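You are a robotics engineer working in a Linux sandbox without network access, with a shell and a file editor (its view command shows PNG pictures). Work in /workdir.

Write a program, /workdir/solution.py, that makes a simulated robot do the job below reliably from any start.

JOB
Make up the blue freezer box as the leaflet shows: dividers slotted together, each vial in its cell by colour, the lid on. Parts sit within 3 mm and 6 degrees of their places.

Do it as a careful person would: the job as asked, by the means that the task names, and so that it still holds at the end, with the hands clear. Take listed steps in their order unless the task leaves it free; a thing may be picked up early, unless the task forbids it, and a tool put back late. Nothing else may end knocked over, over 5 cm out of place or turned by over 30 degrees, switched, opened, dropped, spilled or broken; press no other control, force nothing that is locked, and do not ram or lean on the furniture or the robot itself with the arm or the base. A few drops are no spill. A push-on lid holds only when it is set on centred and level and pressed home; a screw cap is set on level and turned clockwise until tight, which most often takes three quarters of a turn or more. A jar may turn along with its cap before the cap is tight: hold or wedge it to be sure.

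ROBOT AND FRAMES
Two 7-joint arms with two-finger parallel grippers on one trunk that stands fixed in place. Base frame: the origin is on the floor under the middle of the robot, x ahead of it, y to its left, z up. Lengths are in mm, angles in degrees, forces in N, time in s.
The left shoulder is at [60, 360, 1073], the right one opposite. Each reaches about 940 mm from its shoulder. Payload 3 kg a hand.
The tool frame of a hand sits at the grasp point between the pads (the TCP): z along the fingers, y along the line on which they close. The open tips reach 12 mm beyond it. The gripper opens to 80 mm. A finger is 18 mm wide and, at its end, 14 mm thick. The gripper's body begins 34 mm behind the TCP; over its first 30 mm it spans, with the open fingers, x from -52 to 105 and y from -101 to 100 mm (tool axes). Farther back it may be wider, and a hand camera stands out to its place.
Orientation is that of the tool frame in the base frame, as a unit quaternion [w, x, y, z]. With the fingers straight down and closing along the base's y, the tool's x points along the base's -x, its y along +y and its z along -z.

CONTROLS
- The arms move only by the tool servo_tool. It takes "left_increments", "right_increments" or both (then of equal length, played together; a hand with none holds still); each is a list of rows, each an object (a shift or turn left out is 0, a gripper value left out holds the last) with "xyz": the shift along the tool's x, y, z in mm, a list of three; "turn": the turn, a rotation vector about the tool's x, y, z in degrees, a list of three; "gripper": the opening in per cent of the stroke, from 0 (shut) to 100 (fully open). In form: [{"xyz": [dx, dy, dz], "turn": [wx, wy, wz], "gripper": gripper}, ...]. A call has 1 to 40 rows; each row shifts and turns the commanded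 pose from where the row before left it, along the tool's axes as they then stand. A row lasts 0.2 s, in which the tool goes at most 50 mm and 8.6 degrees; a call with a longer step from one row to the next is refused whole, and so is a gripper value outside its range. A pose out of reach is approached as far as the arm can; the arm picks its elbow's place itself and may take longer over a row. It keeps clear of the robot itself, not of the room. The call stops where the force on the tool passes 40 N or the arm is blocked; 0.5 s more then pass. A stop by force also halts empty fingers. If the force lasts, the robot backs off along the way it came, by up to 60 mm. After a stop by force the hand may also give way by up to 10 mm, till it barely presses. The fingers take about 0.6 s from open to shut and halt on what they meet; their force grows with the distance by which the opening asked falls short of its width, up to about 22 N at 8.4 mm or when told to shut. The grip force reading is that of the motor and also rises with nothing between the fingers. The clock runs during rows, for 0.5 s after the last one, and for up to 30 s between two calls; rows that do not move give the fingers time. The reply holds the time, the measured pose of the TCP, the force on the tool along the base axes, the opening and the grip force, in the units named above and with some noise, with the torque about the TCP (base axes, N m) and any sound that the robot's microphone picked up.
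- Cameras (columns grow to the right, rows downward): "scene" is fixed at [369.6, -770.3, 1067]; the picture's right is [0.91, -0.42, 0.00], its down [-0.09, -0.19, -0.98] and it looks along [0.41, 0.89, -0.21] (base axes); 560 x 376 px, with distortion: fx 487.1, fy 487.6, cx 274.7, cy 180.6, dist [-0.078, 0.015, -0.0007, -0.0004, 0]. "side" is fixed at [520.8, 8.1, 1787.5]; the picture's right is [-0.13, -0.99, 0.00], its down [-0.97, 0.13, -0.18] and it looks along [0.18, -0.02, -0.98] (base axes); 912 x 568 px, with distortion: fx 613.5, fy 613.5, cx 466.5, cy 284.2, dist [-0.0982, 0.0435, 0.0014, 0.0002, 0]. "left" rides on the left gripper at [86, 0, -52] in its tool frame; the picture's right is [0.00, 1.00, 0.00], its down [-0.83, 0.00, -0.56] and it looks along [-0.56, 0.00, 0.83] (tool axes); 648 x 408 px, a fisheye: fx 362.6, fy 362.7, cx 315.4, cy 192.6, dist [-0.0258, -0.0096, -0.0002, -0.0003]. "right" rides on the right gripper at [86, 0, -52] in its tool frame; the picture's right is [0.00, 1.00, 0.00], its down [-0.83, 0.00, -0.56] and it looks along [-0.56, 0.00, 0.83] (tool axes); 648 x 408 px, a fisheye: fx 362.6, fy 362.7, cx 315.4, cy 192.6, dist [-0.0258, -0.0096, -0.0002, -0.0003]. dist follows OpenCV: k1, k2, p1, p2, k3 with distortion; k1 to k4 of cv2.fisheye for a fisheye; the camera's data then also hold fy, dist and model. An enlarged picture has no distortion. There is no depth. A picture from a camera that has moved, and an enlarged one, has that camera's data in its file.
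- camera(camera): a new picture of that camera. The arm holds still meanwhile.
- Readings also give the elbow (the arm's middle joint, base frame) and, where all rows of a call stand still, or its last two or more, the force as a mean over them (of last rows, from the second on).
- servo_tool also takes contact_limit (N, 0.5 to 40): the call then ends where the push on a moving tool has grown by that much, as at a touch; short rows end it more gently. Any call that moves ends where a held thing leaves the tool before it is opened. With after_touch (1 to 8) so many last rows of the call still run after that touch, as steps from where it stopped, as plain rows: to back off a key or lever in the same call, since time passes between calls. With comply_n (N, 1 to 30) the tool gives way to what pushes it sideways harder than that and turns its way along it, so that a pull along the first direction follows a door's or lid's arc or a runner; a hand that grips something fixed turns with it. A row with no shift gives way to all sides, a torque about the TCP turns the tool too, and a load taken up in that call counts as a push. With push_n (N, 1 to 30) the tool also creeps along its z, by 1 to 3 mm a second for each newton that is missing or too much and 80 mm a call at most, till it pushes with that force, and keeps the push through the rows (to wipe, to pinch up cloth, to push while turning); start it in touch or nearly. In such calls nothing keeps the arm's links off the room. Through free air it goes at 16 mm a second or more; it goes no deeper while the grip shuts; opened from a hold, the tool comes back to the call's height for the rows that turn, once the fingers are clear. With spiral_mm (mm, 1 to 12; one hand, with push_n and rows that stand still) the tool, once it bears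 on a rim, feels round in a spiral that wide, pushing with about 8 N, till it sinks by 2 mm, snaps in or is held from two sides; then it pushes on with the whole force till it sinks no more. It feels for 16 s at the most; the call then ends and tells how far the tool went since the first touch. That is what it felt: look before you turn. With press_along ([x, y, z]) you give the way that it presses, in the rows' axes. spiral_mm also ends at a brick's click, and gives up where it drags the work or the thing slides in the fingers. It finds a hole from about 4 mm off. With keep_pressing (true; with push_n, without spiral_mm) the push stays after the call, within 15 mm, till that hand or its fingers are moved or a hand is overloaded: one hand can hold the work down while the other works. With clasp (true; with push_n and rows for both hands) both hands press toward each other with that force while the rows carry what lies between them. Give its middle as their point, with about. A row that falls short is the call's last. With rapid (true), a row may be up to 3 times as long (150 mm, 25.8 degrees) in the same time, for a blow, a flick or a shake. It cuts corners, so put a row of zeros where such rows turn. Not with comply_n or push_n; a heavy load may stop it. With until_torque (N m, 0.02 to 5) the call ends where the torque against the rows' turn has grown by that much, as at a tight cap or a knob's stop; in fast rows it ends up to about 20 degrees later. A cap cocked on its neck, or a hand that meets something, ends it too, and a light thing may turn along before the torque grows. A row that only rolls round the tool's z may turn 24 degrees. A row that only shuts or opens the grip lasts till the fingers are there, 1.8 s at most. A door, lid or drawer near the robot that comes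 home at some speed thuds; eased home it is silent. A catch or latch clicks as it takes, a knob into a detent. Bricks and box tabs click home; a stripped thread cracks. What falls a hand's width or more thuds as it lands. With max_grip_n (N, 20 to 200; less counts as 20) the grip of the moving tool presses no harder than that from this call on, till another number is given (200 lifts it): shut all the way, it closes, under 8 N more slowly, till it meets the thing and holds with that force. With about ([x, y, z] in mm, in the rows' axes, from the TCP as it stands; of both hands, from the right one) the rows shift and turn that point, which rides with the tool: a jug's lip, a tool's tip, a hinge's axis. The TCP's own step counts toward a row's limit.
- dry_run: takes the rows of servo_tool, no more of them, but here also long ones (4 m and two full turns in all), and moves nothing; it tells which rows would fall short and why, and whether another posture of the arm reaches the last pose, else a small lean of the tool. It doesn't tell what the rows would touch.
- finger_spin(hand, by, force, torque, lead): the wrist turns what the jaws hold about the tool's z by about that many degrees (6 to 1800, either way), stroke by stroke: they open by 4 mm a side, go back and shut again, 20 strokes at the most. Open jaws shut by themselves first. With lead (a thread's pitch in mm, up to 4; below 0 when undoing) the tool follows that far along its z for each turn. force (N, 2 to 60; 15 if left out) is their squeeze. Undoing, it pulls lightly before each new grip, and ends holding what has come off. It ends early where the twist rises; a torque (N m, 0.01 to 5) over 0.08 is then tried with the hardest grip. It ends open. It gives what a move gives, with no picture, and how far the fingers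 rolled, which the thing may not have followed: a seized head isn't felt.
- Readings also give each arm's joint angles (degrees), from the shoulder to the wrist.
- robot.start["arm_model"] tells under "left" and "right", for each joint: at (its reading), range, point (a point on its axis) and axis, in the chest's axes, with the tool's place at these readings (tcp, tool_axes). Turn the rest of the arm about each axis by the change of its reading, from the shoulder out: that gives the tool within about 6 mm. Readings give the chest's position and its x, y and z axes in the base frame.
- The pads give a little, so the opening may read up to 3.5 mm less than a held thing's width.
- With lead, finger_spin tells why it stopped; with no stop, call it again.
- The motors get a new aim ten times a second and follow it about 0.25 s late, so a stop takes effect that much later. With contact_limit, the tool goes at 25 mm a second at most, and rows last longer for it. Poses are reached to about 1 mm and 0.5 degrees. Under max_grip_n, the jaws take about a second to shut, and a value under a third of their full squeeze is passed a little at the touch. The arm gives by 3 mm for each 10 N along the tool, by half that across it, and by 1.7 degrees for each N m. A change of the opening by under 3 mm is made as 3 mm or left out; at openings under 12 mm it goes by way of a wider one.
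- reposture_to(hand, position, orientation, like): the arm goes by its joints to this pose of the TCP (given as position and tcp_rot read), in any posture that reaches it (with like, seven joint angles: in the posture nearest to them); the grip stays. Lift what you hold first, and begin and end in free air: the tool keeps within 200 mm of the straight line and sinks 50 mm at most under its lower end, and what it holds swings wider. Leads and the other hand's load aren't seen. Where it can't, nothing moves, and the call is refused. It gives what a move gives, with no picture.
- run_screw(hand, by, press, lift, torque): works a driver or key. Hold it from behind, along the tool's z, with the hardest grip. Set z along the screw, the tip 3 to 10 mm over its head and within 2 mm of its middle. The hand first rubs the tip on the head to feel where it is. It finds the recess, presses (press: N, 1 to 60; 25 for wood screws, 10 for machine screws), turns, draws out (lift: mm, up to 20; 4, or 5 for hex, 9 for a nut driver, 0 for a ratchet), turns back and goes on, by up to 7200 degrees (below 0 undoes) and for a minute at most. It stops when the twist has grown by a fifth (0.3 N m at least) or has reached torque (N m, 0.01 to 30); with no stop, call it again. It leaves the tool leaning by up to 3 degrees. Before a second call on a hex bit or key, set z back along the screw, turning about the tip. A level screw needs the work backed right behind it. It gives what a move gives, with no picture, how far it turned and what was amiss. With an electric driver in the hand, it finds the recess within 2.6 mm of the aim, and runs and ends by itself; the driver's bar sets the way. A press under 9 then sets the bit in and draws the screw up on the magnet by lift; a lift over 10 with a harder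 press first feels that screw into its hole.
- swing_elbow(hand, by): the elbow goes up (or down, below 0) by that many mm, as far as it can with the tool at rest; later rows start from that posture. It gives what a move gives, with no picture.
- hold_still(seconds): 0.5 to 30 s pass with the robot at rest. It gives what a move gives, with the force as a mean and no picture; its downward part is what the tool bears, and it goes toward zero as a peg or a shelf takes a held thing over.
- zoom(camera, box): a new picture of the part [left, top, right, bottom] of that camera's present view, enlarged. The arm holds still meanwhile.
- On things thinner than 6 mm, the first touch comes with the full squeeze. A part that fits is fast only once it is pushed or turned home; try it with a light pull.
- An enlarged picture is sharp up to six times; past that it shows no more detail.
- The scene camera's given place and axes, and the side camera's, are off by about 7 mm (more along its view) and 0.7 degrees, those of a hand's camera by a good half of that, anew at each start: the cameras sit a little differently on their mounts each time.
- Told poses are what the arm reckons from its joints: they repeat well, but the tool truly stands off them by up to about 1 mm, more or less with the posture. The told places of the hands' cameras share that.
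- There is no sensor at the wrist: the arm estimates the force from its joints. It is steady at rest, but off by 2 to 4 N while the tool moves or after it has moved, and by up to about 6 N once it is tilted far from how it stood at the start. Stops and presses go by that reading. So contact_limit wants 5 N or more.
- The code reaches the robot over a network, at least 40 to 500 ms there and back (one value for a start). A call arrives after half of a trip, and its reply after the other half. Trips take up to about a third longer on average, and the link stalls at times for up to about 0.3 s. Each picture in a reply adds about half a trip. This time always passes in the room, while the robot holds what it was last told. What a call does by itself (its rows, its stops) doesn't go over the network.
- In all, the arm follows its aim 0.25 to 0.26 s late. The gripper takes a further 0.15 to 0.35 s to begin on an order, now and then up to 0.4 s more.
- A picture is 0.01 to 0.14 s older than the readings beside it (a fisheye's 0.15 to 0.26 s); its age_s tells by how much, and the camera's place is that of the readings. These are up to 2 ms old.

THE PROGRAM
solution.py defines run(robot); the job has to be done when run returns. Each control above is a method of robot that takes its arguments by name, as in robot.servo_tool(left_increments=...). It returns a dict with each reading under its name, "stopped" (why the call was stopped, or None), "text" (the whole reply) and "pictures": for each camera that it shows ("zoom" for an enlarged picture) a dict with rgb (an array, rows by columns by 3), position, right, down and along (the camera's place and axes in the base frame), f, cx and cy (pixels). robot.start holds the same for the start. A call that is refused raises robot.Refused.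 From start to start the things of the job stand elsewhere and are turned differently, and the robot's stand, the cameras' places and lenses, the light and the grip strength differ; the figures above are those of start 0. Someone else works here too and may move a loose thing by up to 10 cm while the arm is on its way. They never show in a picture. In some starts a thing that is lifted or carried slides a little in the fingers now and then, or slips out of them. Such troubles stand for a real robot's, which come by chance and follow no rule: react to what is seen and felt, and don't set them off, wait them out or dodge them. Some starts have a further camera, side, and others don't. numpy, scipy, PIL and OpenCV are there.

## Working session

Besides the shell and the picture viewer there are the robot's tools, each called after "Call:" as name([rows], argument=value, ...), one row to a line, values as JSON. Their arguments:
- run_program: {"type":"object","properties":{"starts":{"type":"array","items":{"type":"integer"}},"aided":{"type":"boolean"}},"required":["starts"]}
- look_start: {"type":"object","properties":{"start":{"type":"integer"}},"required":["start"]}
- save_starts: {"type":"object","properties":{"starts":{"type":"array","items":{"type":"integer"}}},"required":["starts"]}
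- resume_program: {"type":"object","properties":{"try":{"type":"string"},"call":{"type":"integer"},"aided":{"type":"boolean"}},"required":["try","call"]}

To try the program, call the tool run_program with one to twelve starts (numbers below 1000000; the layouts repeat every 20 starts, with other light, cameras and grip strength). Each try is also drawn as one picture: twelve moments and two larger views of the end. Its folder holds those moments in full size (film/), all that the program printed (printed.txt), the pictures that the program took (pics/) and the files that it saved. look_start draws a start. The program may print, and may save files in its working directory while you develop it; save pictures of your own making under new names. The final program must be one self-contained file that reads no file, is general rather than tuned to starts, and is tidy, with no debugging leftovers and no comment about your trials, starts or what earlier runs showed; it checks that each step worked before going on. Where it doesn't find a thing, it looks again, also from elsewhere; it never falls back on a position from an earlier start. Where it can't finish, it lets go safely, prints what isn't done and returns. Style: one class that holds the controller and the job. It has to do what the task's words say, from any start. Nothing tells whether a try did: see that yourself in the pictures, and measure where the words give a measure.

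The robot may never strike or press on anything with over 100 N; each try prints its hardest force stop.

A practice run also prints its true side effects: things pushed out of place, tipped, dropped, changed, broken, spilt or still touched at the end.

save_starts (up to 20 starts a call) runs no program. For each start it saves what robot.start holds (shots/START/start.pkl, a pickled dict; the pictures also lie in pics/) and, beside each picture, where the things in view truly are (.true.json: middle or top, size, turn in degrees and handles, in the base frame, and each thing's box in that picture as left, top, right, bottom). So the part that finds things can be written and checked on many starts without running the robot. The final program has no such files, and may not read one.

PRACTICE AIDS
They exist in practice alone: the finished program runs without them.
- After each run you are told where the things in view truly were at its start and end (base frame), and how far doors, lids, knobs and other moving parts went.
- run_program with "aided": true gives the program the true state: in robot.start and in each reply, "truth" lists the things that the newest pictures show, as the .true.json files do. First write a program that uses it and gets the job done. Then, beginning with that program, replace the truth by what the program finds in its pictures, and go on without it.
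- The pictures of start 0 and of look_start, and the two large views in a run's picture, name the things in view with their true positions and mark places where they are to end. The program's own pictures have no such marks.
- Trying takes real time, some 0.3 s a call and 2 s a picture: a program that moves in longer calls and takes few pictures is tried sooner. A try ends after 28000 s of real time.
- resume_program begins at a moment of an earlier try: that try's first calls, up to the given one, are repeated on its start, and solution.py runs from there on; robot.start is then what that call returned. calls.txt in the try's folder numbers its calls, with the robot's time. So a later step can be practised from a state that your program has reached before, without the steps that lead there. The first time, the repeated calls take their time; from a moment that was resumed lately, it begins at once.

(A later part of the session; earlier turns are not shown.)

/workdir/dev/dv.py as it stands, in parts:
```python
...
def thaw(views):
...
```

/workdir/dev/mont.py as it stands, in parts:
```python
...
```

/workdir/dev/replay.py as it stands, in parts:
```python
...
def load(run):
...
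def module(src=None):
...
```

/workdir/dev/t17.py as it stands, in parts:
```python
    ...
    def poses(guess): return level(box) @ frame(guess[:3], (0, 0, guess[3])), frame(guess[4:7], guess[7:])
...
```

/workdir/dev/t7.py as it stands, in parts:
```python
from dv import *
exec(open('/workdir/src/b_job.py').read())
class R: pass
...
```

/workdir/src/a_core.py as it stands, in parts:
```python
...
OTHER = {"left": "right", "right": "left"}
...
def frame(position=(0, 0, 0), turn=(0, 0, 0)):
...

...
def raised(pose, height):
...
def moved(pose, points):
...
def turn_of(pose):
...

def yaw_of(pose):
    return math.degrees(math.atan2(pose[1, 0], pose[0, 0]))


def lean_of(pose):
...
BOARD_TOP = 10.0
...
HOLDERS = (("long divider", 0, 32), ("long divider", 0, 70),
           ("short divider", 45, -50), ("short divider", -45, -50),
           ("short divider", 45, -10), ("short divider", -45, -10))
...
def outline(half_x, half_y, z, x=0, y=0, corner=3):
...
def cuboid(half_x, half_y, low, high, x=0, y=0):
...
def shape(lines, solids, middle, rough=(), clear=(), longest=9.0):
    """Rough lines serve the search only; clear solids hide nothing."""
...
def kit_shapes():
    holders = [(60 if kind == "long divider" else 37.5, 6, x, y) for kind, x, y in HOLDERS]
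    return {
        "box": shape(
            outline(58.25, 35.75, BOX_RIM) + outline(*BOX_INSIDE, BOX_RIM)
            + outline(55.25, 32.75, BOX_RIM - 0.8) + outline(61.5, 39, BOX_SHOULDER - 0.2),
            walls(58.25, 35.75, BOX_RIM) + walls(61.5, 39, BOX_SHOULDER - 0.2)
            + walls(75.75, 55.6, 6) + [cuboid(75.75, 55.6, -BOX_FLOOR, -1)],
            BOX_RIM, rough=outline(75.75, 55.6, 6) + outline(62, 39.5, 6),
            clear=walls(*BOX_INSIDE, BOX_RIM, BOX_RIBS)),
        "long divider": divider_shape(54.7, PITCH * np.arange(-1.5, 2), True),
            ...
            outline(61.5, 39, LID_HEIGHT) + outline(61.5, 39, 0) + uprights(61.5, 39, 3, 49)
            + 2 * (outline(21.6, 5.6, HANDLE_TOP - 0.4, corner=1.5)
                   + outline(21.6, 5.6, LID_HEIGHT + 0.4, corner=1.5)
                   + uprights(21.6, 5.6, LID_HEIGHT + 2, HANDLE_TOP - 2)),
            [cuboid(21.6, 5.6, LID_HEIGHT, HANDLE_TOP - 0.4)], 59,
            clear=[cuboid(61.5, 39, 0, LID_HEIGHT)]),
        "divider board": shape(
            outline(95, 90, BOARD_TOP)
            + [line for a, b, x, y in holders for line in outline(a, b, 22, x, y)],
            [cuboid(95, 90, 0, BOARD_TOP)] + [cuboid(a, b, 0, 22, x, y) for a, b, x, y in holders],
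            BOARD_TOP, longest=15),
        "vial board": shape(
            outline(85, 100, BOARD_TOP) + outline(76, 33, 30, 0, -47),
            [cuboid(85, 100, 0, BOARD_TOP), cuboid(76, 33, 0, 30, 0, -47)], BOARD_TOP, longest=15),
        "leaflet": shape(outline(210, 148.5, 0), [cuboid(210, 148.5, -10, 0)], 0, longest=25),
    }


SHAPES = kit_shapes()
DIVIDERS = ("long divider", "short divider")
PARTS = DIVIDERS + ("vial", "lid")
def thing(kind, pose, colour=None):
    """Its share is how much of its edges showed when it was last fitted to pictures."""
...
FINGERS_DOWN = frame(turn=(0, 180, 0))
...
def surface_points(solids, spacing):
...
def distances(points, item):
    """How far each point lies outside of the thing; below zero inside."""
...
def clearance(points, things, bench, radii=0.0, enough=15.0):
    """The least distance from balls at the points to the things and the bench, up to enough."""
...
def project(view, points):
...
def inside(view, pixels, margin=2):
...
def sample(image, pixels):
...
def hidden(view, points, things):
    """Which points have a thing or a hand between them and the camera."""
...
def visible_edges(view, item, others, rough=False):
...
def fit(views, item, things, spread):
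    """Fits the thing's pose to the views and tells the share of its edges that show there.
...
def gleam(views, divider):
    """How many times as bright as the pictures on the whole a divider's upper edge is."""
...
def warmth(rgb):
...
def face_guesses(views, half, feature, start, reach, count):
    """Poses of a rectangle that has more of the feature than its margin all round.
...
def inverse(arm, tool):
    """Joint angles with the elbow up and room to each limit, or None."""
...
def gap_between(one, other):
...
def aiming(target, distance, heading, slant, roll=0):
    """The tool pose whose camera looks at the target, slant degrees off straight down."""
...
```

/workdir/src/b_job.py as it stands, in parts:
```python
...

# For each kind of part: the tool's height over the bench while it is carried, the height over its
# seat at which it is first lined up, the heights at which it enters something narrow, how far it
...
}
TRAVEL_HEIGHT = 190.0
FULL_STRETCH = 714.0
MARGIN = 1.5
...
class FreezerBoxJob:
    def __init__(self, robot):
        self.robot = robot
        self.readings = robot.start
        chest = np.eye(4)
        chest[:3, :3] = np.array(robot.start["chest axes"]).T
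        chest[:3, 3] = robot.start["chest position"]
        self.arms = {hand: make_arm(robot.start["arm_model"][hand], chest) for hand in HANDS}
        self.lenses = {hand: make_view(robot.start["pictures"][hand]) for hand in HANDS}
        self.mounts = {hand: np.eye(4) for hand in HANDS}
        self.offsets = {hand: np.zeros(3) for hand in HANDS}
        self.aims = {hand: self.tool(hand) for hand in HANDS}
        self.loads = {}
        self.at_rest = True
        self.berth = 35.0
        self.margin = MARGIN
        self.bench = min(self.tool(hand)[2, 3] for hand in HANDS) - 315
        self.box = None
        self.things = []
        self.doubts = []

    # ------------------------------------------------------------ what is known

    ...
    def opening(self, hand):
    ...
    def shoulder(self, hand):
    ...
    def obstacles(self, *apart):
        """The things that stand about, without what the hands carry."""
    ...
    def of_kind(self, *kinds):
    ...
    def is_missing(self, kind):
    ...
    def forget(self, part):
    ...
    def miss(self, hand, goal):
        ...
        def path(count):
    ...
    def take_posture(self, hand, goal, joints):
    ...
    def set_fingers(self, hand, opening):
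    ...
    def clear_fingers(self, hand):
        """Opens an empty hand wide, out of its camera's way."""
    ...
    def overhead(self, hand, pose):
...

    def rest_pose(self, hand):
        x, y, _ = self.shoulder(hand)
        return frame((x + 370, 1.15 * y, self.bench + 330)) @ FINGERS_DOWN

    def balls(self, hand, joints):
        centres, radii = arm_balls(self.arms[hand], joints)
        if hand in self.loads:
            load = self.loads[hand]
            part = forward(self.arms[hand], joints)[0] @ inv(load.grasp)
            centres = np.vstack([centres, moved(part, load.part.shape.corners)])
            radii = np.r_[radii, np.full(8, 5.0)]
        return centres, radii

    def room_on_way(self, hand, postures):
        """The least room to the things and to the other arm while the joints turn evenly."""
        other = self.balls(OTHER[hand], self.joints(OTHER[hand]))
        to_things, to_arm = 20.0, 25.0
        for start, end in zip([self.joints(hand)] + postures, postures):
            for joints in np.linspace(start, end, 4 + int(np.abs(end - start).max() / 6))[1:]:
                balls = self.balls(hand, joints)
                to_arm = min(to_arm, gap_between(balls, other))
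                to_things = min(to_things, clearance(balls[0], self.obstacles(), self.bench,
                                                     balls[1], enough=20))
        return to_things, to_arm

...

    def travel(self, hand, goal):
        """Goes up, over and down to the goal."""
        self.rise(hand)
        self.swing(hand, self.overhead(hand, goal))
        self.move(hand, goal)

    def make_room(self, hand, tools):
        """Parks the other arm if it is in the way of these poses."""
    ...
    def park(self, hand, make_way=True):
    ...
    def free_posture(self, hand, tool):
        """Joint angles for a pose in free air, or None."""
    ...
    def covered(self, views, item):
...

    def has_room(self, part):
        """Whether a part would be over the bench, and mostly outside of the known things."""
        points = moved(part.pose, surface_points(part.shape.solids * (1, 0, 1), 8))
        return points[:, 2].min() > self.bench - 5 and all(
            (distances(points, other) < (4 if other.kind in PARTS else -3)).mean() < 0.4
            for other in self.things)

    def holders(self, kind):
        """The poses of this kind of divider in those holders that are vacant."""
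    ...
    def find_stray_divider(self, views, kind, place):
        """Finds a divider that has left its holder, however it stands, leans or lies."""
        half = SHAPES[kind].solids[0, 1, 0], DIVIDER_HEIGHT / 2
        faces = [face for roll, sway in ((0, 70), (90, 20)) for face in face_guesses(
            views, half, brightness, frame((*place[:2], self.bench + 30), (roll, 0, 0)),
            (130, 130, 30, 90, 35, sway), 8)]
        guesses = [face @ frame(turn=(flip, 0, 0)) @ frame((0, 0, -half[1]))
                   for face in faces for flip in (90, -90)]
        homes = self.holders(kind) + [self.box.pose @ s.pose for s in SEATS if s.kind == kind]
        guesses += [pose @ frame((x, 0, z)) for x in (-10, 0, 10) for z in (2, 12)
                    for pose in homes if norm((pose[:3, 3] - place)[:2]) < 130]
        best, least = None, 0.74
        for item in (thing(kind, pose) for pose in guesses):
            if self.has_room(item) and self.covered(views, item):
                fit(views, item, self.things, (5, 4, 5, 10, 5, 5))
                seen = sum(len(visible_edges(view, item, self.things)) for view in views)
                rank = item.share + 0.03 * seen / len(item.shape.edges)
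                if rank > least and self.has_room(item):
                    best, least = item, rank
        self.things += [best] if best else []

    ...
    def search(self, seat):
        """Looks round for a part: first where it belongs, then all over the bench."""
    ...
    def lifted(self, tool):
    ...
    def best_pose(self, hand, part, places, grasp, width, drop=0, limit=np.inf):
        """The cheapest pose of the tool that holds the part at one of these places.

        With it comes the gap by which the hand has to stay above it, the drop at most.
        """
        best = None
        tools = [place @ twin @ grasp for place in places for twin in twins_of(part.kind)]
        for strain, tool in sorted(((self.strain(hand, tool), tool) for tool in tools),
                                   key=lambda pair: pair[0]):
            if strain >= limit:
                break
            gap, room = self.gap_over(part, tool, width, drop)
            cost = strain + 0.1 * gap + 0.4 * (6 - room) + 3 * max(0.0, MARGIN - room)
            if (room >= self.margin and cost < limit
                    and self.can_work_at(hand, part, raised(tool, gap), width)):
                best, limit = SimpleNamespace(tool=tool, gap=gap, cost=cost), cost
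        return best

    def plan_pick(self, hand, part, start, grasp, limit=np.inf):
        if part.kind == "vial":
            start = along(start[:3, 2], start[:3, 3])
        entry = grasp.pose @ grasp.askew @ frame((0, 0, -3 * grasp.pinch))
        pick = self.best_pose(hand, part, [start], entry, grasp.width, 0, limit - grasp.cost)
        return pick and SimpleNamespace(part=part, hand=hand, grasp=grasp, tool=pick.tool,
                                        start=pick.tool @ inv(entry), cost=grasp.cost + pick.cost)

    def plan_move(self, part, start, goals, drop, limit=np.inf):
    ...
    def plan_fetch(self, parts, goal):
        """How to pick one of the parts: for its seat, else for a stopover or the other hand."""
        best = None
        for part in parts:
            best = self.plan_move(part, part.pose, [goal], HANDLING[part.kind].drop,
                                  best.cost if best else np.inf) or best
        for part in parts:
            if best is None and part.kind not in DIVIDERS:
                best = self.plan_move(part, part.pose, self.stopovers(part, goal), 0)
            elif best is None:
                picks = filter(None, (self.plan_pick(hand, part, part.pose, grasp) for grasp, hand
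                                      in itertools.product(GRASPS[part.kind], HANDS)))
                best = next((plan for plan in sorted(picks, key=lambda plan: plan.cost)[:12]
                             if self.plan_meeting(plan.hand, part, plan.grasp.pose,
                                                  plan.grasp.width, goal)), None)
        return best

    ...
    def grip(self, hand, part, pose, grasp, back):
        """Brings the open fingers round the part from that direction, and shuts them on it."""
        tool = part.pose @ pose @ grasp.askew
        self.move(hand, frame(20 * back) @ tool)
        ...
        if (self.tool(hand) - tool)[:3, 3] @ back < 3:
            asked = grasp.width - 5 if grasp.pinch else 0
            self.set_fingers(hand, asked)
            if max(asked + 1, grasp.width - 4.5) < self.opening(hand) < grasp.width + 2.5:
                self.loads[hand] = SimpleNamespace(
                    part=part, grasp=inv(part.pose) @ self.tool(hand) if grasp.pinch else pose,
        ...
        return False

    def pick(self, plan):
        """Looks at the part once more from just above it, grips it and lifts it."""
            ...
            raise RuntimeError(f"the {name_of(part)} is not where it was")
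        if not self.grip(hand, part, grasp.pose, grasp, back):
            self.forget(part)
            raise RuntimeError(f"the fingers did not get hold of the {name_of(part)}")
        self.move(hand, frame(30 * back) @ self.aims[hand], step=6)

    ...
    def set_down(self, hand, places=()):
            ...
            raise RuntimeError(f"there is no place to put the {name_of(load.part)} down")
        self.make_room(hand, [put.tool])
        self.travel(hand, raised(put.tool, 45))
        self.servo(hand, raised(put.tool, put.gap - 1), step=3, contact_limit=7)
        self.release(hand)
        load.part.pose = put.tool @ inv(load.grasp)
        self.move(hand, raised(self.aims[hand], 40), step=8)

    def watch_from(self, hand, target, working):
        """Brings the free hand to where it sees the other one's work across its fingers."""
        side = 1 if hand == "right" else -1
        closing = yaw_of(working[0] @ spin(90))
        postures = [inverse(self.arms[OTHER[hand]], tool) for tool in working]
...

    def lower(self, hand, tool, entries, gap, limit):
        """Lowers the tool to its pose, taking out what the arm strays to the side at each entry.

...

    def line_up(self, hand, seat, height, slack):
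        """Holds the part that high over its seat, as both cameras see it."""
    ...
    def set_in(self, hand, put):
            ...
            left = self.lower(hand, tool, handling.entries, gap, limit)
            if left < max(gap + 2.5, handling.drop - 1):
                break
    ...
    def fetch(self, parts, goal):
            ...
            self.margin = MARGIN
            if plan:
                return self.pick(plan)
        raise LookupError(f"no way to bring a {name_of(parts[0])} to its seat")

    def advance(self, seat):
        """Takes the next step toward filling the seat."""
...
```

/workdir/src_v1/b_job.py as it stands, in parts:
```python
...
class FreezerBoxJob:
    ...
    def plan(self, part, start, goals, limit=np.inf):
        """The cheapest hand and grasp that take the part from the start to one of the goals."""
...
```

View /workdir/start0/pics/000_side.png

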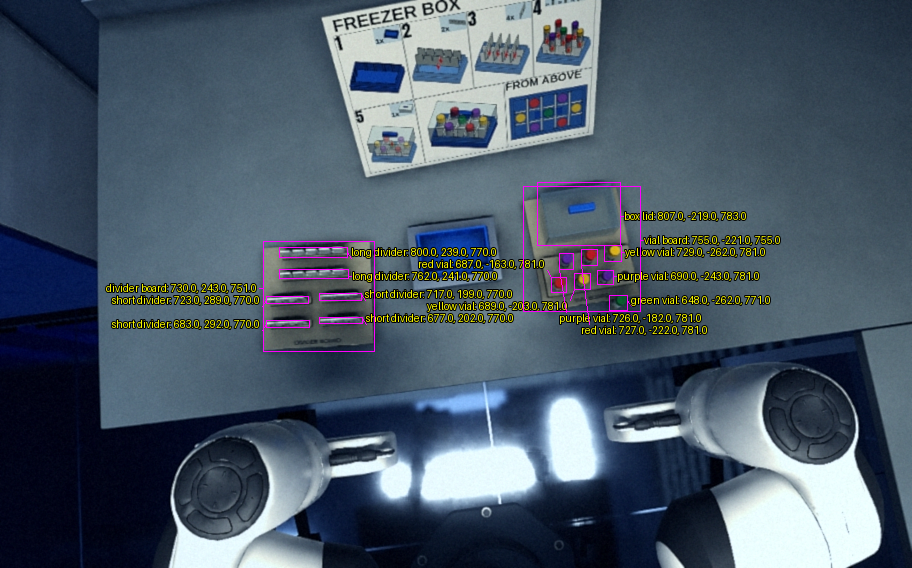

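```bash
cd /workdir; cp -r src /tmp/src_018; python3 - <<'E'
import re
p='/workdir/src/b_job.py'; s=open(p).read()
def rep(a,b,n=1):
    global s
    assert s.count(a)==n,(s.count(a),a)
    s=s.replace(a,b)
rep('''    def rest_pose(self, hand):
        x, y, _ = self.shoulder(hand)
        return frame((x + 370, 1.15 * y, self.bench + 330)) @ FINGERS_DOWN
''','''    def rest_pose(self, hand):
        """Where the hand is out of the way. With a load it stays low and well over the bench."""
        x, y, _ = self.shoulder(hand)
        if hand in self.loads:
            here = self.aims[hand]
            for turn, ahead in itertools.product((0, 40, -40), (-30, -100)):
                place = self.box.pose[:3, 3] + (ahead, math.copysign(390, y), 0)
                pose = self.overhead(hand, frame(place, (0, 0, turn)) @ frame(-here[:3, 3]) @ here)
                if self.free_posture(hand, pose) is not None:
                    return pose
        return frame((x + 370, 1.15 * y, self.bench + 330)) @ FINGERS_DOWN
''')
a=s.index('    def room_on_way'); b=s.index('    def travel')
s=s[:a]+'''    def way_through(self, hand, route):
        """The arm's way through these poses, with evenly turning joints; or None.

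        It tells the least room to the things, and whether it crowds the other arm.
        """
        postures = [inverse(self.arms[hand], pose) for pose in route]
        if any(joints is None for joints in postures):
            return None
        swept = [self.balls(hand, joints)
                 for start, end in zip([self.joints(hand)] + postures, postures)
                 for joints in np.linspace(start, end, 4 + int(np.abs(end - start).max() / 6))]
        other = self.balls(OTHER[hand], self.joints(OTHER[hand]))
        gaps = [gap_between(balls, other) for balls in swept]
        return SimpleNamespace(
            legs=list(zip(route, postures)), crowds=min(gaps) < min(25, gaps[0] - 2),
            room=min(clearance(centres, self.obstacles(), self.bench, radii, enough=20)
                     for centres, radii in swept[1:]))

    def swing(self, hand, goal, make_way=True):
        """Takes the hand by its joints to a pose in free air, round what is in the way."""
        here, stays = self.aims[hand], OTHER[hand] in self.loads or not make_way
        routes = ([goal], [raised(here, 50), raised(goal, 50), goal],
                  [raised(here, 110), raised(goal, 110), goal], [self.rest_pose(hand), goal])
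        ways = []
        for way in filter(None, (self.way_through(hand, route) for route in routes)):
            ways += [way] if way.room >= 5 else []
            if way.room >= 20 and not (stays and way.crowds):
                break
        if not ways:
            raise RuntimeError(f"the {hand} hand has no free way")
        way = min(ways, key=lambda way: (stays and way.crowds, -way.room))
        if way.crowds and make_way:
            self.park(OTHER[hand], make_way=False)
        for pose, joints in way.legs:
            self.take_posture(hand, pose, joints)

'''+s[b:]
a=s.index('    def watch_from'); b=s.index('    def lower')
s=s[:a]+'''    def watch_from(self, hand, tools):
        """Brings the free hand to where it sees the box, clear of the other one at these poses.

        It looks across the fingers of the first of them, and stays where it is if that will do.
        """
        side, worker = 1 if hand == "right" else -1, OTHER[hand]
        target, closing = moved(self.box.pose, (0, 0, 50)), tools[0][:3, 1]
        postures = [inverse(self.arms[worker], pose)
                    for tool in tools for pose in (tool, self.lifted(tool))]
        busy = [self.balls(worker, joints) for joints in postures if joints is not None]
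        options = [aiming(target, distance, side * heading, slant) for distance in (330, 390, 460)
                   for slant in (63, 52) for heading in (50, 35, 65, 20, 80, 5, -10, 95)]
        for tool in sorted(options, key=lambda tool: (norm(np.cross(tool[:3, 1], closing)) < 0.5,
                                                      self.miss(hand, tool) > 12)):
            joints = self.free_posture(hand, tool)
            if joints is not None and all(gap_between(self.balls(hand, joints), other) > self.berth
                                          for other in busy):
                if self.miss(hand, tool) > 12:
                    self.clear_fingers(hand)
                    self.travel(hand, tool)
                return True
        return False

'''+s[b:]
rep('''        self.make_room(hand, [put.tool])
        self.travel(hand, raised(put.tool, handling.hover))
        self.watch_from(OTHER[hand], moved(self.box.pose, (0, 0, 50)),
                        [put.tool, self.lifted(put.tool)])
        self.line_up(hand, seat, handling.hover, 8)
        for limit in (10, 10, 13, 16):
            self.line_up(hand, seat, handling.entries[0] + 9, 6)
            tool = self.box.pose @ seat @ load.grasp
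''','''        self.make_room(hand, [put.tool])
        for _ in range(2):
            if self.miss(hand, raised(put.tool, handling.hover)) > 10:
                self.travel(hand, raised(put.tool, handling.hover))
            if not self.watch_from(OTHER[hand], [put.tool]):
                raise RuntimeError(f"the {OTHER[hand]} hand finds no place to watch from")
        self.line_up(hand, seat, handling.hover, 8)
        for limit, aside in ((10, 0), (10, 0.6), (13, -0.6), (13, 0), (16, 1.2), (16, -1.2)):
            self.line_up(hand, seat, handling.entries[0] + 9, 6)
            tool = self.box.pose @ seat @ frame((0, aside, 0)) @ load.grasp
''')
rep("if left < max(gap + 2.5, handling.drop - 1):","if left < max(gap + 2.5, handling.guided):")
a=s.index('# For each kind of part'); b=s.index('TRAVEL_HEIGHT = ')
s=s[:a]+'''# For each kind of part: the tool's height over the bench while it is carried, and how well it must
# show in a picture. Then heights over its seat: where it is first lined up, where it enters
# something narrow, from where it may be planned to slide home by itself, and from where it does so.
HANDLING = {kind: SimpleNamespace(**dict(zip(
    ("carry", "shows", "hover", "entries", "drop", "guided"), row))) for kind, *row in (
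        ("long divider", 140, 0.5, 54, (30,), 18, 17),
        ("short divider", 140, 0.5, 64, (40, 30), 18, 17),
        ("vial", 170, 0.36, 82, (40,), 6, 14),
        ("lid", 180, 0.35, 66, (14,), 0, 0))}
'''+s[b:]
rep('''            if plan:
                return self.pick(plan)
        raise LookupError''','''            if plan:
                if plan.direct:
                    self.watch_from(OTHER[plan.hand], [plan.put.tool, plan.tool])
                return self.pick(plan)
        raise LookupError''')
rep('''                                  best.cost if best else np.inf) or best
        for part in parts:
            if best is None and part.kind not in DIVIDERS:
''','''                                  best.cost if best else np.inf) or best
        if best:
            best.direct = True
        for part in parts:
            if best is None and part.kind not in DIVIDERS:
''')
rep('''        return pick and SimpleNamespace(part=part, hand=hand, grasp=grasp, tool=pick.tool,
                                        start=pick.tool @ inv(entry), cost=grasp.cost + pick.cost)''',
'''        return pick and SimpleNamespace(
            part=part, hand=hand, grasp=grasp, tool=pick.tool, start=pick.tool @ inv(entry),
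            cost=grasp.cost + pick.cost, direct=False)''')
open(p,'w').write(s)
E
grep -n "HANDLING\[\"vial\"\].shows" src/b_job.py
```

```text
515:                                 HANDLING["vial"].shows, cap.colour))
```

```bash
cd /workdir; python3 - <<'E'
p='/workdir/src/b_job.py'; s=open(p).read()
def rep(a,b,n=1):
    global s
    assert s.count(a)==n,(s.count(a),a)
    s=s.replace(a,b)
rep('("vial", 170, 0.36,','("vial", 170, 0.4,')
rep('''        self.make_room(hand, [put.tool])
        for _ in range(2):
            if self.miss(hand, raised(put.tool, handling.hover)) > 10:
                self.travel(hand, raised(put.tool, handling.hover))
            if not self.watch_from(OTHER[hand], [put.tool]):
                raise RuntimeError(f"the {OTHER[hand]} hand finds no place to watch from")
''','''        above = raised(put.tool, handling.hover)
        self.make_room(hand, [put.tool])
        self.travel(hand, above)
        if not self.watch_from(OTHER[hand], [put.tool]):
            raise RuntimeError(f"the {OTHER[hand]} hand finds no place to watch from")
        if self.miss(hand, above) > 10:
            self.swing(hand, self.overhead(hand, above), make_way=False)
''')
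open(p,'w').write(s)
E
python3 - <<'E'
import glob,re
for f in sorted(glob.glob('/workdir/runs/01[5678]_*/log.txt')):
    L=open(f).read().split('\n')
    for i,l in enumerate(L):
        if "'contact_limit': 6}" in l:
            hand=re.search(r'servo (\w+)',l).group(1)
            ws=[]; 
            for x in L[i:i+60]:
                m=re.search(r'(?:servo|repos) '+hand+r' \[(.*?)\] w (\S+)',x)
                if m:
                    if not ws or abs(float(m.group(2))-ws[-1])>0.5: ws.append(float(m.group(2)))
                    if len(ws)>2 and ws[-1]>ws[-2]+5: break
                if x.startswith(('Trying','INJ')): ws.append(x[-38:]); break
            est=[x for x in L[:i] if 'fit pick' in x][-1]
            print(f[14:25],i,re.search(r'\[(\d+\.\d, .*?)\] w',l).group(1),'stop' if 'stopped' in l else '    ',re.search(r'q=\S+',est).group(0),re.search(r'lean \S+',est).group(0),ws)
E
```

```text
016_start41 404 601.4, 191.8, 765.5 stop q=0.82 lean 90.6 [74.6, 62.9, 74.9]
016_start42 197 743.5, 236.9, 765.2      q=0.75 lean 93.1 [49.7, 39.3, 50.2]
016_start42 440 623.8, 108.1, 754.1 stop q=0.82 lean 90.8 [74.4, 62.9, 74.9]
016_start44 198 706.3, 211.5, 754.1      q=0.81 lean 90.0 [49.7, 39.3, 50.3]
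016_start44 504 692.1, 206.9, 754.2 stop q=0.83 lean 93.4 [74.1, 63.2, 70.3]
016_start44 592 694.6, 186.9, 773.2      q=0.69 lean 107.0 [49.9, 39.4, 50.4]
016_start58 211 866.6, 272.0, 778.1      q=0.85 lean 85.4 [49.9, 39.4, 50.5]
017_start65 391 600.9, 254.3, 771.9      q=0.72 lean 92.5 [49.6, 39.2, 50.2]
017_start65 462 724.1, 234.4, 755.1 stop q=0.71 lean 90.5 [74.0, 63.0, 75.0]
018_start63 530 690.8, 232.7, 763.4 stop q=0.74 lean 81.3 [74.8, 60.0, 74.0]
018_start63 583 814.4, 353.6, 754.1 stop q=0.83 lean 90.7 [50.0, 39.2, 35.2, 'hort divider slipped from the fingers.']
018_start63 827 689.9, 231.3, 763.7 stop q=0.59 lean 87.2 [74.0, 'did not get hold of the short divider.']
018_start63 994 817.7, -48.9, 811.9      q=0.64 lean 86.6 [74.0, 60.8, 60.0, 'hort divider slipped from the fingers.']
018_start63 1218 690.0, 231.2, 762.1 stop q=0.57 lean 83.3 [74.0, 60.4, 74.0]
```

```bash
cd /workdir; python3 - <<'E'
p='/workdir/src/b_job.py'; s=open(p).read()
def rep(a,b,n=1):
    global s
    assert s.count(a)==n,(s.count(a),a)
    s=s.replace(a,b)
rep('''            asked = grasp.width - 5 if grasp.pinch else 0
            self.set_fingers(hand, asked)
            if max(asked + 1, grasp.width - 4.5) < self.opening(hand) < grasp.width + 2.5:
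''','''            asked, give = (grasp.width - 5, 2.5) if grasp.pinch else (0, 4.5)
            self.set_fingers(hand, asked)
            if max(1, grasp.width - give) < self.opening(hand) < grasp.width + 2.5:
''')
open(p,'w').write(s)
E
cat dev/dv.py; cat > dev/t33.py <<'E'
"""stray divider candidates -> cache"""
from dv import *
import replay,io,contextlib
G=replay.module(); J=G['FreezerBoxJob']; k=0; out={}
files=sorted(glob.glob('../runs/015_*/drop*.pkl'))+sorted(glob.glob('../runs/01[6789]_*/stock*.pkl'))+sorted(glob.glob('../runs/02*/stock*.pkl'))
cache=f'/tmp/cands{sys.argv[1]}.pkl'
if os.path.exists(cache): out=pickle.load(open(cache,'rb'))
for f in files:
    d=pickle.load(open(f,'rb'))
    job=J.__new__(J); job.things=[G['thing'](*t) for t in d['things']]; job.box=job.things[0]; job.bench=d['bench']; job.loads={}
    kinds=[d['kind']] if 'kind' in d else [x for x in DIVIDERS if job.is_missing(x)]
    if not kinds or kinds[0] not in DIVIDERS: continue
    kind=kinds[0]; k+=1
    if k%2!=int(sys.argv[1]) or f in out: continue
    V=thaw(d['views']); place=d['where']; half=SHAPES[kind].solids[0,1,0],20
    C=[]
    for tag,feat,roll,sway in (('flat',brightness,0,70),('up',brightness,90,20)):
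        for r,face in enumerate(face_guesses(V,half,feat,frame((*place[:2],job.bench+30),(roll,0,0)),(130,130,30,90,35,sway),8)):
            C+=[(tag,r,face@frame(turn=(flip,0,0))@frame((0,0,-20))) for flip in (90,-90)]
    homes=[('hold',p) for p in job.holders(kind)]+[('seat',job.box.pose@s.pose) for s in G['SEATS'] if s.kind==kind]
    C+=[(tag,0,pose@frame((x,0,z))) for x in (-10,0,10) for z in (2,12) for tag,pose in homes if norm((pose[:3,3]-place)[:2])<130]
    R=[]
    for tag,r,pose in C:
        it=thing(kind,pose)
        if job.has_room(it) and job.covered(V,it):
            q=fit(V,it,job.things,(5,4,5,10,5,5))
            if q>0.5: R.append((tag,r,q,it.pose))
    out[f]=(kind,R)
    pickle.dump(out,open(cache,'wb'))
print('done',len(out))
E
cd dev; (timeout 3000 python3 t33.py 0 > /tmp/o0 2>&1 &) ; timeout 560 python3 t33.py 1; cat /tmp/o0
```

```text
import sys,json,glob,pickle,time,os
sys.path.insert(0,'/workdir/dev');sys.path.insert(0,'/workdir/src')
from a_core import *
from mont import mont
np.set_printoptions(precision=2,suppress=True,linewidth=170)
def truth(s):
    T={}
    for f in glob.glob(f'/workdir/shots/{s%20}/pics/*.true.json'):
        for t in json.load(open(f))['things']: T[(t['name'],tuple(t['centre']))]=t
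    return list(T.values())
def overlay(view,items,things=(),z=1,crop=False):
    im=(255*(view.rgb/255.)**0.65).astype(np.uint8)[...,::-1].copy()
    im=cv2.resize(im,None,fx=z,fy=z,interpolation=cv2.INTER_CUBIC); allp=[]
    for it in items:
        m=match(view,it,[o for o in things if o is not it],2)
        if m is None: continue
        e=moved(it.pose,m.edges); a=(project(view,e[:,0]*.8+e[:,1]*.2)+.5)*z-.5; b=(project(view,e[:,0]*.2+e[:,1]*.8)+.5)*z-.5
        allp.append(a)
        for i in range(len(a)):
            ok=m.strength[i]>0.3 and abs(m.offset[i])<1
            cv2.line(im,tuple((a[i]*16).astype(int)),tuple((b[i]*16).astype(int)),(0,255,0) if ok else (255,0,255),1,cv2.LINE_AA,4)
    if crop and allp:
        p=np.vstack(allp); lo=np.maximum(p.min(0)-25,0).astype(int); hi=(p.max(0)+25).astype(int); im=im[lo[1]:hi[1],lo[0]:hi[0]]
    return im
def thaw(views):
    for v in views:
        v.rgb=cv2.imdecode(v.rgb,1); v.tones=cv2.GaussianBlur(np.sqrt(v.rgb.astype(np.float32)+8),(0,0),0.7)
    return views
```

```bash
cd /workdir/dev; cat > t40.py <<'E'
"""features of cached stray candidates"""
from dv import *
import replay
G=replay.module(); J=G['FreezerBoxJob']
C={**pickle.load(open('/tmp/cands0.pkl','rb')),**pickle.load(open('/tmp/cands1.pkl','rb'))}
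rows=[]
for f,(kind,R) in sorted(C.items()):
    d=pickle.load(open(f,'rb')); V=thaw(d['views']); 
    job=J.__new__(J); job.things=[G['thing'](*t) for t in d['things']]; job.box=job.things[0]; job.bench=d['bench']; job.loads={}
    T=[t for t in d['truth'] if 'divider' in t['name'] and 'board' not in t['name']]
    half=SHAPES[kind].solids[0,1,0]; tabs=22.5*np.arange(-(half//22.5),half//22.5+1)
    face=np.array([(x+dx,0,z) for x in tabs for dx in (-5,0,5) for z in (4,10,16,24,30,36)])
    for tag,r,q,pose in R:
        it=thing(kind,pose); c=moved(pose,(0,0,20))
        if q<0.58: continue
        e=min([norm(c-t['centre']) for t in T if t['name']==kind]+[999]); eo=min([norm(c-t['centre']) for t in T if t['name']!=kind]+[999])
        known=min([norm(c-moved(t.pose,(0,0,20))) for t in job.of_kind(*DIVIDERS)]+[999])
        lab='good' if e<4 and known>4 else 'near' if e<30 and known>15 else 'other' if eo<30 and known>15 else 'bad'
        n=sum(len(visible_edges(v,it,job.things)) for v in V)/len(it.shape.edges)
        P=moved(pose,face); plain=[];br=[];wa=[]
        for v in V:
            px=project(v,P); way=v.pose[:3,3]-c; facing=abs(way@pose[:3,1])/norm(way)
            keep=inside(v,px)&~hidden(v,P,job.things)
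            if keep.sum()>=12 and facing>0.25:
                rgb=sample(v.rgb,px[keep][None])[0].astype(float); w=np.log(rgb.min(-1)+20)
                plain.append(np.percentile(w,90)-np.percentile(w,10)); br.append(np.median(rgb.min(-1))/(1+np.median(v.rgb.min(-1))))
                wa.append(np.median(warmth(rgb))-np.median(warmth(v.rgb[::4,::4].astype(float))))
        pts=moved(pose,surface_points(it.shape.solids*(1,0,1),6))
        dep=np.min([distances(pts,o) for o in job.things if o.kind not in PARTS]+[pts[:,2]-job.bench],0)
        rows.append(dict(f=f[8:-4].replace('start','').replace('drop','d').replace('stock','s'),kind=kind,tag=tag,lab=lab,q=q,n=n,e=e,c=c,room=job.has_room(it),lean=lean_of(pose),
            plain=np.median(plain) if plain else np.nan,br=np.median(br) if br else np.nan,wa=np.median(wa) if wa else np.nan,gleam=gleam(V,it),pen=(dep<-2).mean(),deep=dep.min(),pose=pose))
pickle.dump(rows,open('/tmp/rows.pkl','wb')); print(len(rows))
E
sleep 420; cat /tmp/o0; python3 -c "
import pickle
for i in (0,1): print(len(pickle.load(open(f'/tmp/cands{i}.pkl','rb'))))"; ls ../runs/015_*/drop*.pkl ../runs/01[678]_*/stock*.pkl | wc -l
```

```text
done 49
49
37
159
```

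```bash
cd /workdir/dev; timeout 500 python3 t33.py 1; python3 t40.py; cat > t41.py <<'E'
import pickle,numpy as np,collections
np.set_printoptions(precision=2,suppress=True,linewidth=170)
R=[r for r in pickle.load(open('/tmp/rows.pkl','rb')) if r['room']]
for r in R: r['rank']=r['q']+0.03*r['n']
best={}
for r in R:
    k=(r['f'],r['lab']) if r['lab']!='bad' else (r['f'],'bad',tuple((r['c']/25).round()))
    if k not in best or r['rank']>best[k]['rank']: best[k]=r
for lab in ('good','bad'):
    print(lab)
    for k,r in sorted(best.items(),key=lambda kr:kr[0][0]):
        if r['lab']==lab and r['rank']>(0.6 if lab=='good' else 0.71):
            print(f"{r['f']:14s}{r['kind'][0]} {r['tag']:4s} rank {r['rank']:.2f} lean {r['lean']:3.0f} z {r['c'][2]:.0f} plain {r['plain']:.2f} br {r['br']:.2f} wa {r['wa']:.2f} gl {r['gleam']:.2f} pen {r['pen']:.2f} {r['deep']:.1f}")
E
python3 t41.py
```

```text
done 49
531
good
015_20/d0     l flat rank 0.90 lean  96 z 767 plain 0.14 br 2.03 wa 1.22 gl 1.35 pen 0.00 -0.3
015_20/d1     s hold rank 0.89 lean   7 z 770 plain 0.29 br 1.15 wa 0.57 gl 2.05 pen 0.22 -4.5
015_20/d2     l flat rank 0.91 lean  90 z 741 plain 0.15 br 2.17 wa 1.28 gl 1.65 pen 0.00 0.3
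015_20/d3     s flat rank 0.94 lean  92 z 749 plain 0.02 br 2.06 wa 1.20 gl 1.59 pen 0.00 0.3
015_21/d0     l up   rank 0.91 lean  87 z 756 plain 0.17 br 1.97 wa 1.14 gl 1.46 pen 0.00 0.5
015_21/d1     s up   rank 0.91 lean  87 z 764 plain 0.56 br 1.52 wa 0.62 gl 0.92 pen 0.00 -0.7
015_21/d2     l flat rank 0.84 lean  84 z 756 plain 0.19 br 1.83 wa 0.88 gl 1.46 pen 0.00 0.8
015_21/d3     s flat rank 0.93 lean 100 z 747 plain 0.28 br 1.95 wa 1.16 gl 1.14 pen 0.00 -0.5
015_22/d0     l up   rank 0.89 lean  18 z 797 plain 0.49 br 1.17 wa -0.40 gl 1.86 pen 0.00 -0.7
015_22/d2     l flat rank 0.95 lean  89 z 740 plain 0.07 br 1.85 wa 0.26 gl 1.49 pen 0.00 -0.6
015_22/d3     s flat rank 0.94 lean  93 z 763 plain 0.06 br 1.76 wa 0.49 gl 1.36 pen 0.00 0.0
015_25/d0     l flat rank 0.92 lean  98 z 760 plain 0.21 br 1.75 wa 0.51 gl 1.66 pen 0.00 -0.4
015_25/d1     s up   rank 0.94 lean  90 z 742 plain 0.14 br 1.70 wa 0.81 gl 1.19 pen 0.00 1.0
015_25/d2     l flat rank 0.90 lean  91 z 783 plain 0.32 br 1.49 wa 0.42 gl 0.69 pen 0.00 -1.7
015_25/d3     s flat rank 0.96 lean  90 z 741 plain 0.16 br 1.71 wa 0.68 gl 0.94 pen 0.00 0.6
015_26/d0     l hold rank 0.87 lean  10 z 776 plain 0.47 br 0.92 wa 0.33 gl 1.96 pen 0.11 -4.4
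015_26/d1     s flat rank 0.90 lean  91 z 742 plain 0.05 br 2.46 wa 0.84 gl 1.73 pen 0.00 1.2
015_26/d2     l up   rank 0.89 lean  86 z 757 plain 0.15 br 1.84 wa 0.84 gl 1.48 pen 0.00 -0.5
015_26/d3     s up   rank 0.90 lean  91 z 741 plain 0.14 br 2.16 wa 1.02 gl 1.57 pen 0.00 0.2
015_27/d0     l up   rank 0.83 lean  79 z 787 plain 0.53 br 1.62 wa 0.58 gl 0.71 pen 0.00 -1.2
015_27/d2     l flat rank 0.94 lean  92 z 763 plain 0.04 br 2.11 wa 0.96 gl 1.33 pen 0.00 0.1
015_27/d3     s flat rank 0.95 lean  85 z 753 plain 0.02 br 2.34 wa 1.20 gl 1.70 pen 0.00 0.6
015_31/d0     l up   rank 0.89 lean  88 z 746 plain 0.06 br 2.09 wa 1.01 gl 1.71 pen 0.00 -1.1
015_31/d2     s flat rank 0.83 lean  97 z 759 plain 0.04 br 1.97 wa 0.93 gl 1.71 pen 0.00 0.4
015_32/d0     s hold rank 0.79 lean   1 z 768 plain 0.23 br 1.19 wa 0.41 gl 1.65 pen 0.22 -4.3
015_32/d1     s flat rank 0.88 lean  73 z 745 plain 0.08 br 1.79 wa 0.81 gl 1.58 pen 0.00 -1.2
015_35/d0     l flat rank 0.85 lean  65 z 760 plain 0.19 br 1.66 wa 0.86 gl 1.22 pen 0.00 0.1
015_35/d1     s hold rank 0.90 lean   2 z 782 plain 0.33 br 1.39 wa 0.49 gl 1.88 pen 0.00 -1.6
015_35/d2     l up   rank 0.90 lean  26 z 792 plain 0.32 br 1.47 wa 0.29 gl 1.95 pen 0.00 -0.7
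015_35/d3     s flat rank 0.92 lean  88 z 776 plain 0.71 br 1.48 wa 0.49 gl 1.27 pen 0.00 -1.1
016_41/s133   l seat rank 0.91 lean   1 z 782 plain 0.67 br 0.57 wa -0.94 gl 2.10 pen 0.00 -1.5
016_41/s277   s flat rank 0.98 lean  91 z 751 plain 0.11 br 2.09 wa 1.13 gl 1.27 pen 0.00 0.1
016_41/s302   s flat rank 0.99 lean  90 z 751 plain 0.12 br 1.83 wa 0.86 gl 1.03 pen 0.00 0.3
016_42/s101   l flat rank 0.93 lean  93 z 761 plain 0.08 br 2.29 wa 1.02 gl 1.85 pen 0.00 -0.5
016_42/s211   s flat rank 0.98 lean  91 z 741 plain 0.20 br 2.45 wa 1.29 gl 2.04 pen 0.00 -0.3
016_44/s101   l flat rank 0.90 lean  90 z 748 plain 0.04 br 1.92 wa 1.07 gl 1.62 pen 0.00 0.7
016_44/s211   s flat rank 0.92 lean  93 z 742 plain 0.30 br 1.85 wa 0.95 gl 1.20 pen 0.00 -1.2
016_44/s302   s hold rank 0.83 lean   3 z 772 plain 0.21 br 1.61 wa 0.80 gl 1.97 pen 0.22 -5.6
016_44/s411   s flat rank 0.93 lean 107 z 758 plain 0.03 br 2.07 wa 1.09 gl 1.44 pen 0.00 -0.4
016_45/s105   l flat rank 0.86 lean 107 z 747 plain 0.17 br 1.63 wa 0.85 gl 1.50 pen 0.00 0.3
016_46/s133   l up   rank 0.82 lean  20 z 800 plain 0.66 br 0.96 wa -0.78 gl 1.90 pen 0.00 -0.3
016_46/s264   s hold rank 0.90 lean   2 z 771 plain 0.32 br 1.46 wa 0.79 gl 1.95 pen 0.22 -4.7
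016_47/s271   s seat rank 0.72 lean   3 z 781 plain 1.30 br 0.21 wa -1.53 gl 1.14 pen 0.00 -0.7
016_49/s302   s seat rank 0.86 lean   1 z 783 plain 1.54 br 0.23 wa -2.07 gl 1.51 pen 0.00 -1.3
016_50/s101   l up   rank 0.88 lean  70 z 785 plain 0.17 br 1.86 wa 0.46 gl 1.69 pen 0.00 -0.4
016_51/s102   l flat rank 0.83 lean  70 z 784 plain 0.19 br 2.21 wa 1.68 gl 1.78 pen 0.00 -1.0
016_54/s277   s hold rank 0.86 lean   4 z 771 plain 0.25 br 1.78 wa 1.35 gl 2.08 pen 0.27 -5.0
016_54/s98    l hold rank 0.86 lean   3 z 770 plain 0.39 br 1.13 wa 0.55 gl 1.69 pen 0.27 -3.4
017_65/s200   s flat rank 0.96 lean  90 z 741 plain 0.14 br 2.10 wa 1.23 gl 1.45 pen 0.00 0.0
017_65/s219   s flat rank 0.98 lean  90 z 740 plain 0.14 br 2.06 wa 1.28 gl 1.83 pen 0.00 -0.6
017_65/s245   s flat rank 0.91 lean  91 z 763 plain 0.01 br 2.22 wa 1.30 gl 1.71 pen 0.00 0.7
018_63/s387   s flat rank 0.87 lean  91 z 743 plain 0.03 br 2.07 wa 1.12 gl 1.65 pen 0.00 2.2
018_77/s230   s hold rank 0.90 lean   8 z 771 plain 0.42 br 1.24 wa 0.65 gl 2.02 pen 0.22 -4.7
018_95/s212   s hold rank 0.80 lean   3 z 771 plain 0.28 br 1.48 wa 1.01 gl 1.84 pen 0.22 -4.1
bad
016_44/s302   s flat rank 0.81 lean  76 z 746 plain nan br nan wa nan gl 0.97 pen 0.56 -5.0
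016_54/s98    l flat rank 0.77 lean  66 z 745 plain 0.08 br 1.48 wa 1.91 gl 1.25 pen 0.52 -4.7
018_63/s363   s flat rank 0.76 lean  82 z 747 plain nan br nan wa nan gl 1.11 pen 0.53 -5.3
018_63/s387   s flat rank 0.76 lean  84 z 747 plain nan br nan wa nan gl 1.14 pen 0.53 -4.9
018_63/s478   s flat rank 0.78 lean  84 z 745 plain nan br nan wa nan gl 1.03 pen 0.46 -4.9
018_63/s624   s flat rank 0.75 lean  83 z 748 plain 0.23 br 1.34 wa 2.13 gl 1.13 pen 0.36 -5.2
018_63/s711   s flat rank 0.71 lean  82 z 746 plain nan br nan wa nan gl 1.09 pen 0.51 -5.0
```

```bash
cd /workdir; python3 - <<'E'
def edit(p):
    s=open(p).read()
    def rep(a,b,n=1):
        nonlocal s
        assert s.count(a)==n,(s.count(a),a)
        s=s.replace(a,b); open(p,'w').write(s)
    return rep
rep=edit('/workdir/src/a_core.py')
rep('''    holders = [(60 if kind == "long divider" else 37.5, 6, x, y) for kind, x, y in HOLDERS]
''','''    holders = [(60 if kind == "long divider" else 37.5, x, y) for kind, x, y in HOLDERS]
''')
rep('''            + [line for a, b, x, y in holders for line in outline(a, b, 22, x, y)],
            [cuboid(95, 90, 0, BOARD_TOP)] + [cuboid(a, b, 0, 22, x, y) for a, b, x, y in holders],
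''','''            + [line for half, x, y in holders for line in outline(half, 6, 22, x, y)],
            [cuboid(95, 90, 0, BOARD_TOP)]
            + [cuboid(half, 2.2, 0, 22, x, y + s) for half, x, y in holders for s in (-3.8, 3.8)],
''')
rep=edit('/workdir/src/b_job.py')
rep('''    def has_room(self, part):
        """Whether a part would be over the bench, and mostly outside of the known things."""
        points = moved(part.pose, surface_points(part.shape.solids * (1, 0, 1), 8))
        return points[:, 2].min() > self.bench - 5 and all(
            (distances(points, other) < (4 if other.kind in PARTS else -3)).mean() < 0.4
            for other in self.things)
''','''    def has_room(self, part, slack=2):
        """Whether a part would be over the bench and outside of the known things."""
        points = moved(part.pose, surface_points(part.shape.solids * (1, 0, 1), 8))
        return points[:, 2].min() > self.bench - 2 - slack and all(
            (distances(points, other) < 4).mean() < 0.4 if other.kind in PARTS
            else (distances(points, other) < -slack).mean() < 0.2 for other in self.things)
''')
rep('''            if self.has_room(item) and self.covered(views, item):
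                fit(views, item, self.things, (5, 4, 5, 10, 5, 5))
                seen = sum(len(visible_edges(view, item, self.things)) for view in views)
                rank = item.share + 0.03 * seen / len(item.shape.edges)
''','''            if self.has_room(item, slack=4.5) and self.covered(views, item):
                fit(views, item, self.things, (5, 4, 5, 10, 5, 5))
                seen = sum(len(visible_edges(view, item, self.things)) for view in views)
                misses = (distances(np.reshape(self.misses, (-1, 4, 4))[:, :3, 3], item) < 20).sum()
                rank = item.share + 0.03 * seen / len(item.shape.edges) - 0.03 * misses
''')
rep('''        self.doubts = []
''','''        self.doubts = []
        self.misses = []
''')
rep('''            cost = strain + 0.1 * gap + 0.4 * (6 - room) + 3 * max(0.0, MARGIN - room)
''','''            cost = (strain + 0.1 * gap + 0.4 * (6 - room) + 3 * max(0.0, MARGIN - room)
                    + 4 * sum(is_near(tool, miss) for miss in self.misses))
''')
rep('''        if not self.grip(hand, part, grasp.pose, grasp, back):
            self.forget(part)
''','''        if not self.grip(hand, part, grasp.pose, grasp, back):
            self.misses.append(plan.tool)
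            self.forget(part)
''')
rep=edit('/workdir/src/a_core.py')
rep('''def yaw_of(pose):''','''def is_near(one, other):
    step = inv(one) @ other
    return norm(step[:3, 3]) < 8 and norm(turn_of(step)) < 10


def yaw_of(pose):''')
E
cd dev; python3 t40.py; python3 t41.py | awk '{ if ($0 ~ /^(good|bad)/ || $(NF-1)>0.0 || seen) print; if ($0=="bad") seen=1 }'; python3 t41.py | wc -l
```

```text
531
good
bad
56
```

```bash
cd /workdir/dev; cat t39.py; cat plan_all.py
```

```text
"""planner stress test: a random lying vial. usage: t39.py seed0 seed1"""
from plan_all import *
def scenario(seed):
    rng=np.random.default_rng(seed); s=int(rng.integers(20)); job=world(s)
    while not job.of_kind('vial board'): s=int(rng.integers(20)); job=world(s)
    for v in job.of_kind('vial'):
        if lean_of(v.pose)>45: job.things=G['without'](job.things,v)
    V=job.of_kind('vial'); v=V[rng.integers(len(V))]
    board=job.of_kind('vial board')[0]
    for _ in range(999):
        c=v.pose[:2,3]+rng.uniform(-110,110,2)
        if norm(c-v.pose[:2,3])>110 or c[0]<BOX[s][0]-185: continue
        h=rng.uniform(-180,180)
        for z in (748,758):
            p=frame((*c,z),(0,0,h))@frame(turn=(0,90,0))@frame((0,0,-31))
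            P=moved(p,[(0,0,k) for k in range(0,63,6)])
            if clearance(P,job.obstacles(v),-1e9,8)>(6 if z==748 else -0.1) and (z==748 or (np.abs(moved(inv(board.pose),P)[:,:2])<(85,100)).all() and clearance(P+(0,0,10),job.obstacles(v),-1e9,8)>4): break
        else: continue
        break
    v.pose=p
    for seat in SEATS[:6]:
        job.loose(seat)[0].pose=job.box.pose@seat.pose
    return s,job,v,h
if __name__=='__main__':
  for seed in range(int(sys.argv[1]),int(sys.argv[2])):
    s,job,v,h=scenario(seed); t=time.time()
    for seat in SEATS[6:13]:
        goal=job.box.pose@seat.pose; parts=job.loose(seat)
        others=[p for p in parts if p is not v]
        if others: others[0].pose=goal; continue
        if not parts: job.things.append(thing('vial',goal,seat.colour)); continue
        res='NONE'
        for m in (G['MARGIN'],G['TIGHT_MARGIN']):
            job.margin=m; p=job.plan_fetch([v],goal)
            if p:
                direct=norm((p.put.tool@inv(p.grasp.pose)-goal)[:3,3])<1
                res=('' if direct else 'RELAY ')+desc(p)+(' TIGHT' if m<0 else ''); break
        print(seed,s,BOX[s],v.colour,moved(v.pose,(0,0,31)).round()-(*BOX[s],0),round(h),res,f'{time.time()-t:.0f}s',flush=True); break
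"""offline planner check on truth"""
import sys,io,contextlib
from replay import module
from dv import *
G=module(); globals().update({k:G[k] for k in ('thing','SEATS','FreezerBoxJob','HANDLING','GRASPS')})
BOX={0:(768,0),1:(618,50),16:(618,50),2:(718,100),17:(718,100),19:(718,100),3:(818,-50),4:(668,100),5:(668,100),6:(668,0),13:(668,0),7:(768,-50),8:(768,-50),9:(718,-50),10:(818,150),11:(768,100),12:(768,150),14:(718,0),15:(668,50),18:(818,50)}
def world(s,heading=180):
    st=pickle.load(open(f'/workdir/shots/{s}/start.pkl','rb'))
    job=FreezerBoxJob(SimpleNamespace(start=st)); job.bench=740
    job.box=thing('box',frame((*BOX[s],762),(0,0,-90)))
    job.things=[job.box,thing('leaflet',frame((BOX[s][0]+235,BOX[s][1],875),(0,0,-90))@frame(turn=(61,0,0)))]
    T=truth(s)
    for t in T:
        n,c,y=t['name'],t['centre'],t['yaw']
        if n.endswith('board'): job.things.append(thing(n,frame((*c[:2],740),(0,0,y))))
        elif n.endswith('divider'): job.things.append(thing(n,frame((*c[:2],750),(0,0,y))))
        elif n=='box lid': job.things.append(thing('lid',frame((*c[:2],750),(0,0,y)),'blue'))
        elif n.endswith('vial'):
            job.things.append(thing('vial',frame(c,(0,0,heading))@frame(turn=(0,t['tilt'],0))@frame((0,0,-31)),n.split()[0]))
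    for kind in ('vial board','divider board'):
        if not job.of_kind(kind):
            f=[f for f in sorted(glob.glob('/workdir/runs/*/end.pkl')) if int(f.split('start')[1].split('/')[0])%20==s and 'start40' not in f]
            if f: job.things+=[thing(*t) for t in pickle.load(open(f[-1],'rb'))['things'] if t[0]==kind]
    return job
def desc(p): return f"{p.hand[0]}{lean_of(p.tool@FINGERS_DOWN):.0f}"+(f"/{lean_of(p.put.tool@FINGERS_DOWN):.0f}g{p.put.gap:.0f}" if hasattr(p,'put') else '')+f"c{p.cost:.1f}"
if __name__=='__main__':
  for s in map(int,sys.argv[1:]):
    job=world(s); out=[]; t0=time.time()
    # lying vials: pick the heading that is free of the boards
    for v in job.of_kind('vial'):
        if lean_of(v.pose)>45:
            c=moved(v.pose,(0,0,31)); l=lean_of(v.pose)
            opts=[frame(c,(0,0,h))@frame(turn=(0,l,0))@frame((0,0,-31)) for h in range(0,360,15)]
            ok=[p for p in opts if clearance(moved(p,[(0,0,z) for z in range(0,63,6)]),job.obstacles(v),-1e9,8)>-1] or opts
            v.pose=ok[np.random.default_rng(s).integers(len(ok))]; out.append(f'[{v.colour} lies {np.degrees(np.arctan2(v.pose[1,2],v.pose[0,2])):.0f}]')
    for seat in SEATS:
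        goal=job.box.pose@seat.pose; parts=job.loose(seat)
        if not parts: out.append('-'); job.things.append(thing(seat.kind,goal,seat.colour)); continue
        t=time.time(); p=job.plan_fetch(parts,goal)
        if p is None: out.append(seat.kind[:2]+':NONE'); parts[0].pose=goal; continue
        direct=hasattr(p,'put') and norm((p.put.tool@inv(p.grasp.pose)-goal)[:3,3])<1
        out.append(seat.kind[:2]+':'+('' if direct else 'RELAY ')+desc(p)+(f'({time.time()-t:.0f}s)' if time.time()-t>4 else '')); p.part.pose=goal
    print(s,BOX[s],' '.join(out),f'{time.time()-t0:.0f}s',flush=True)
```

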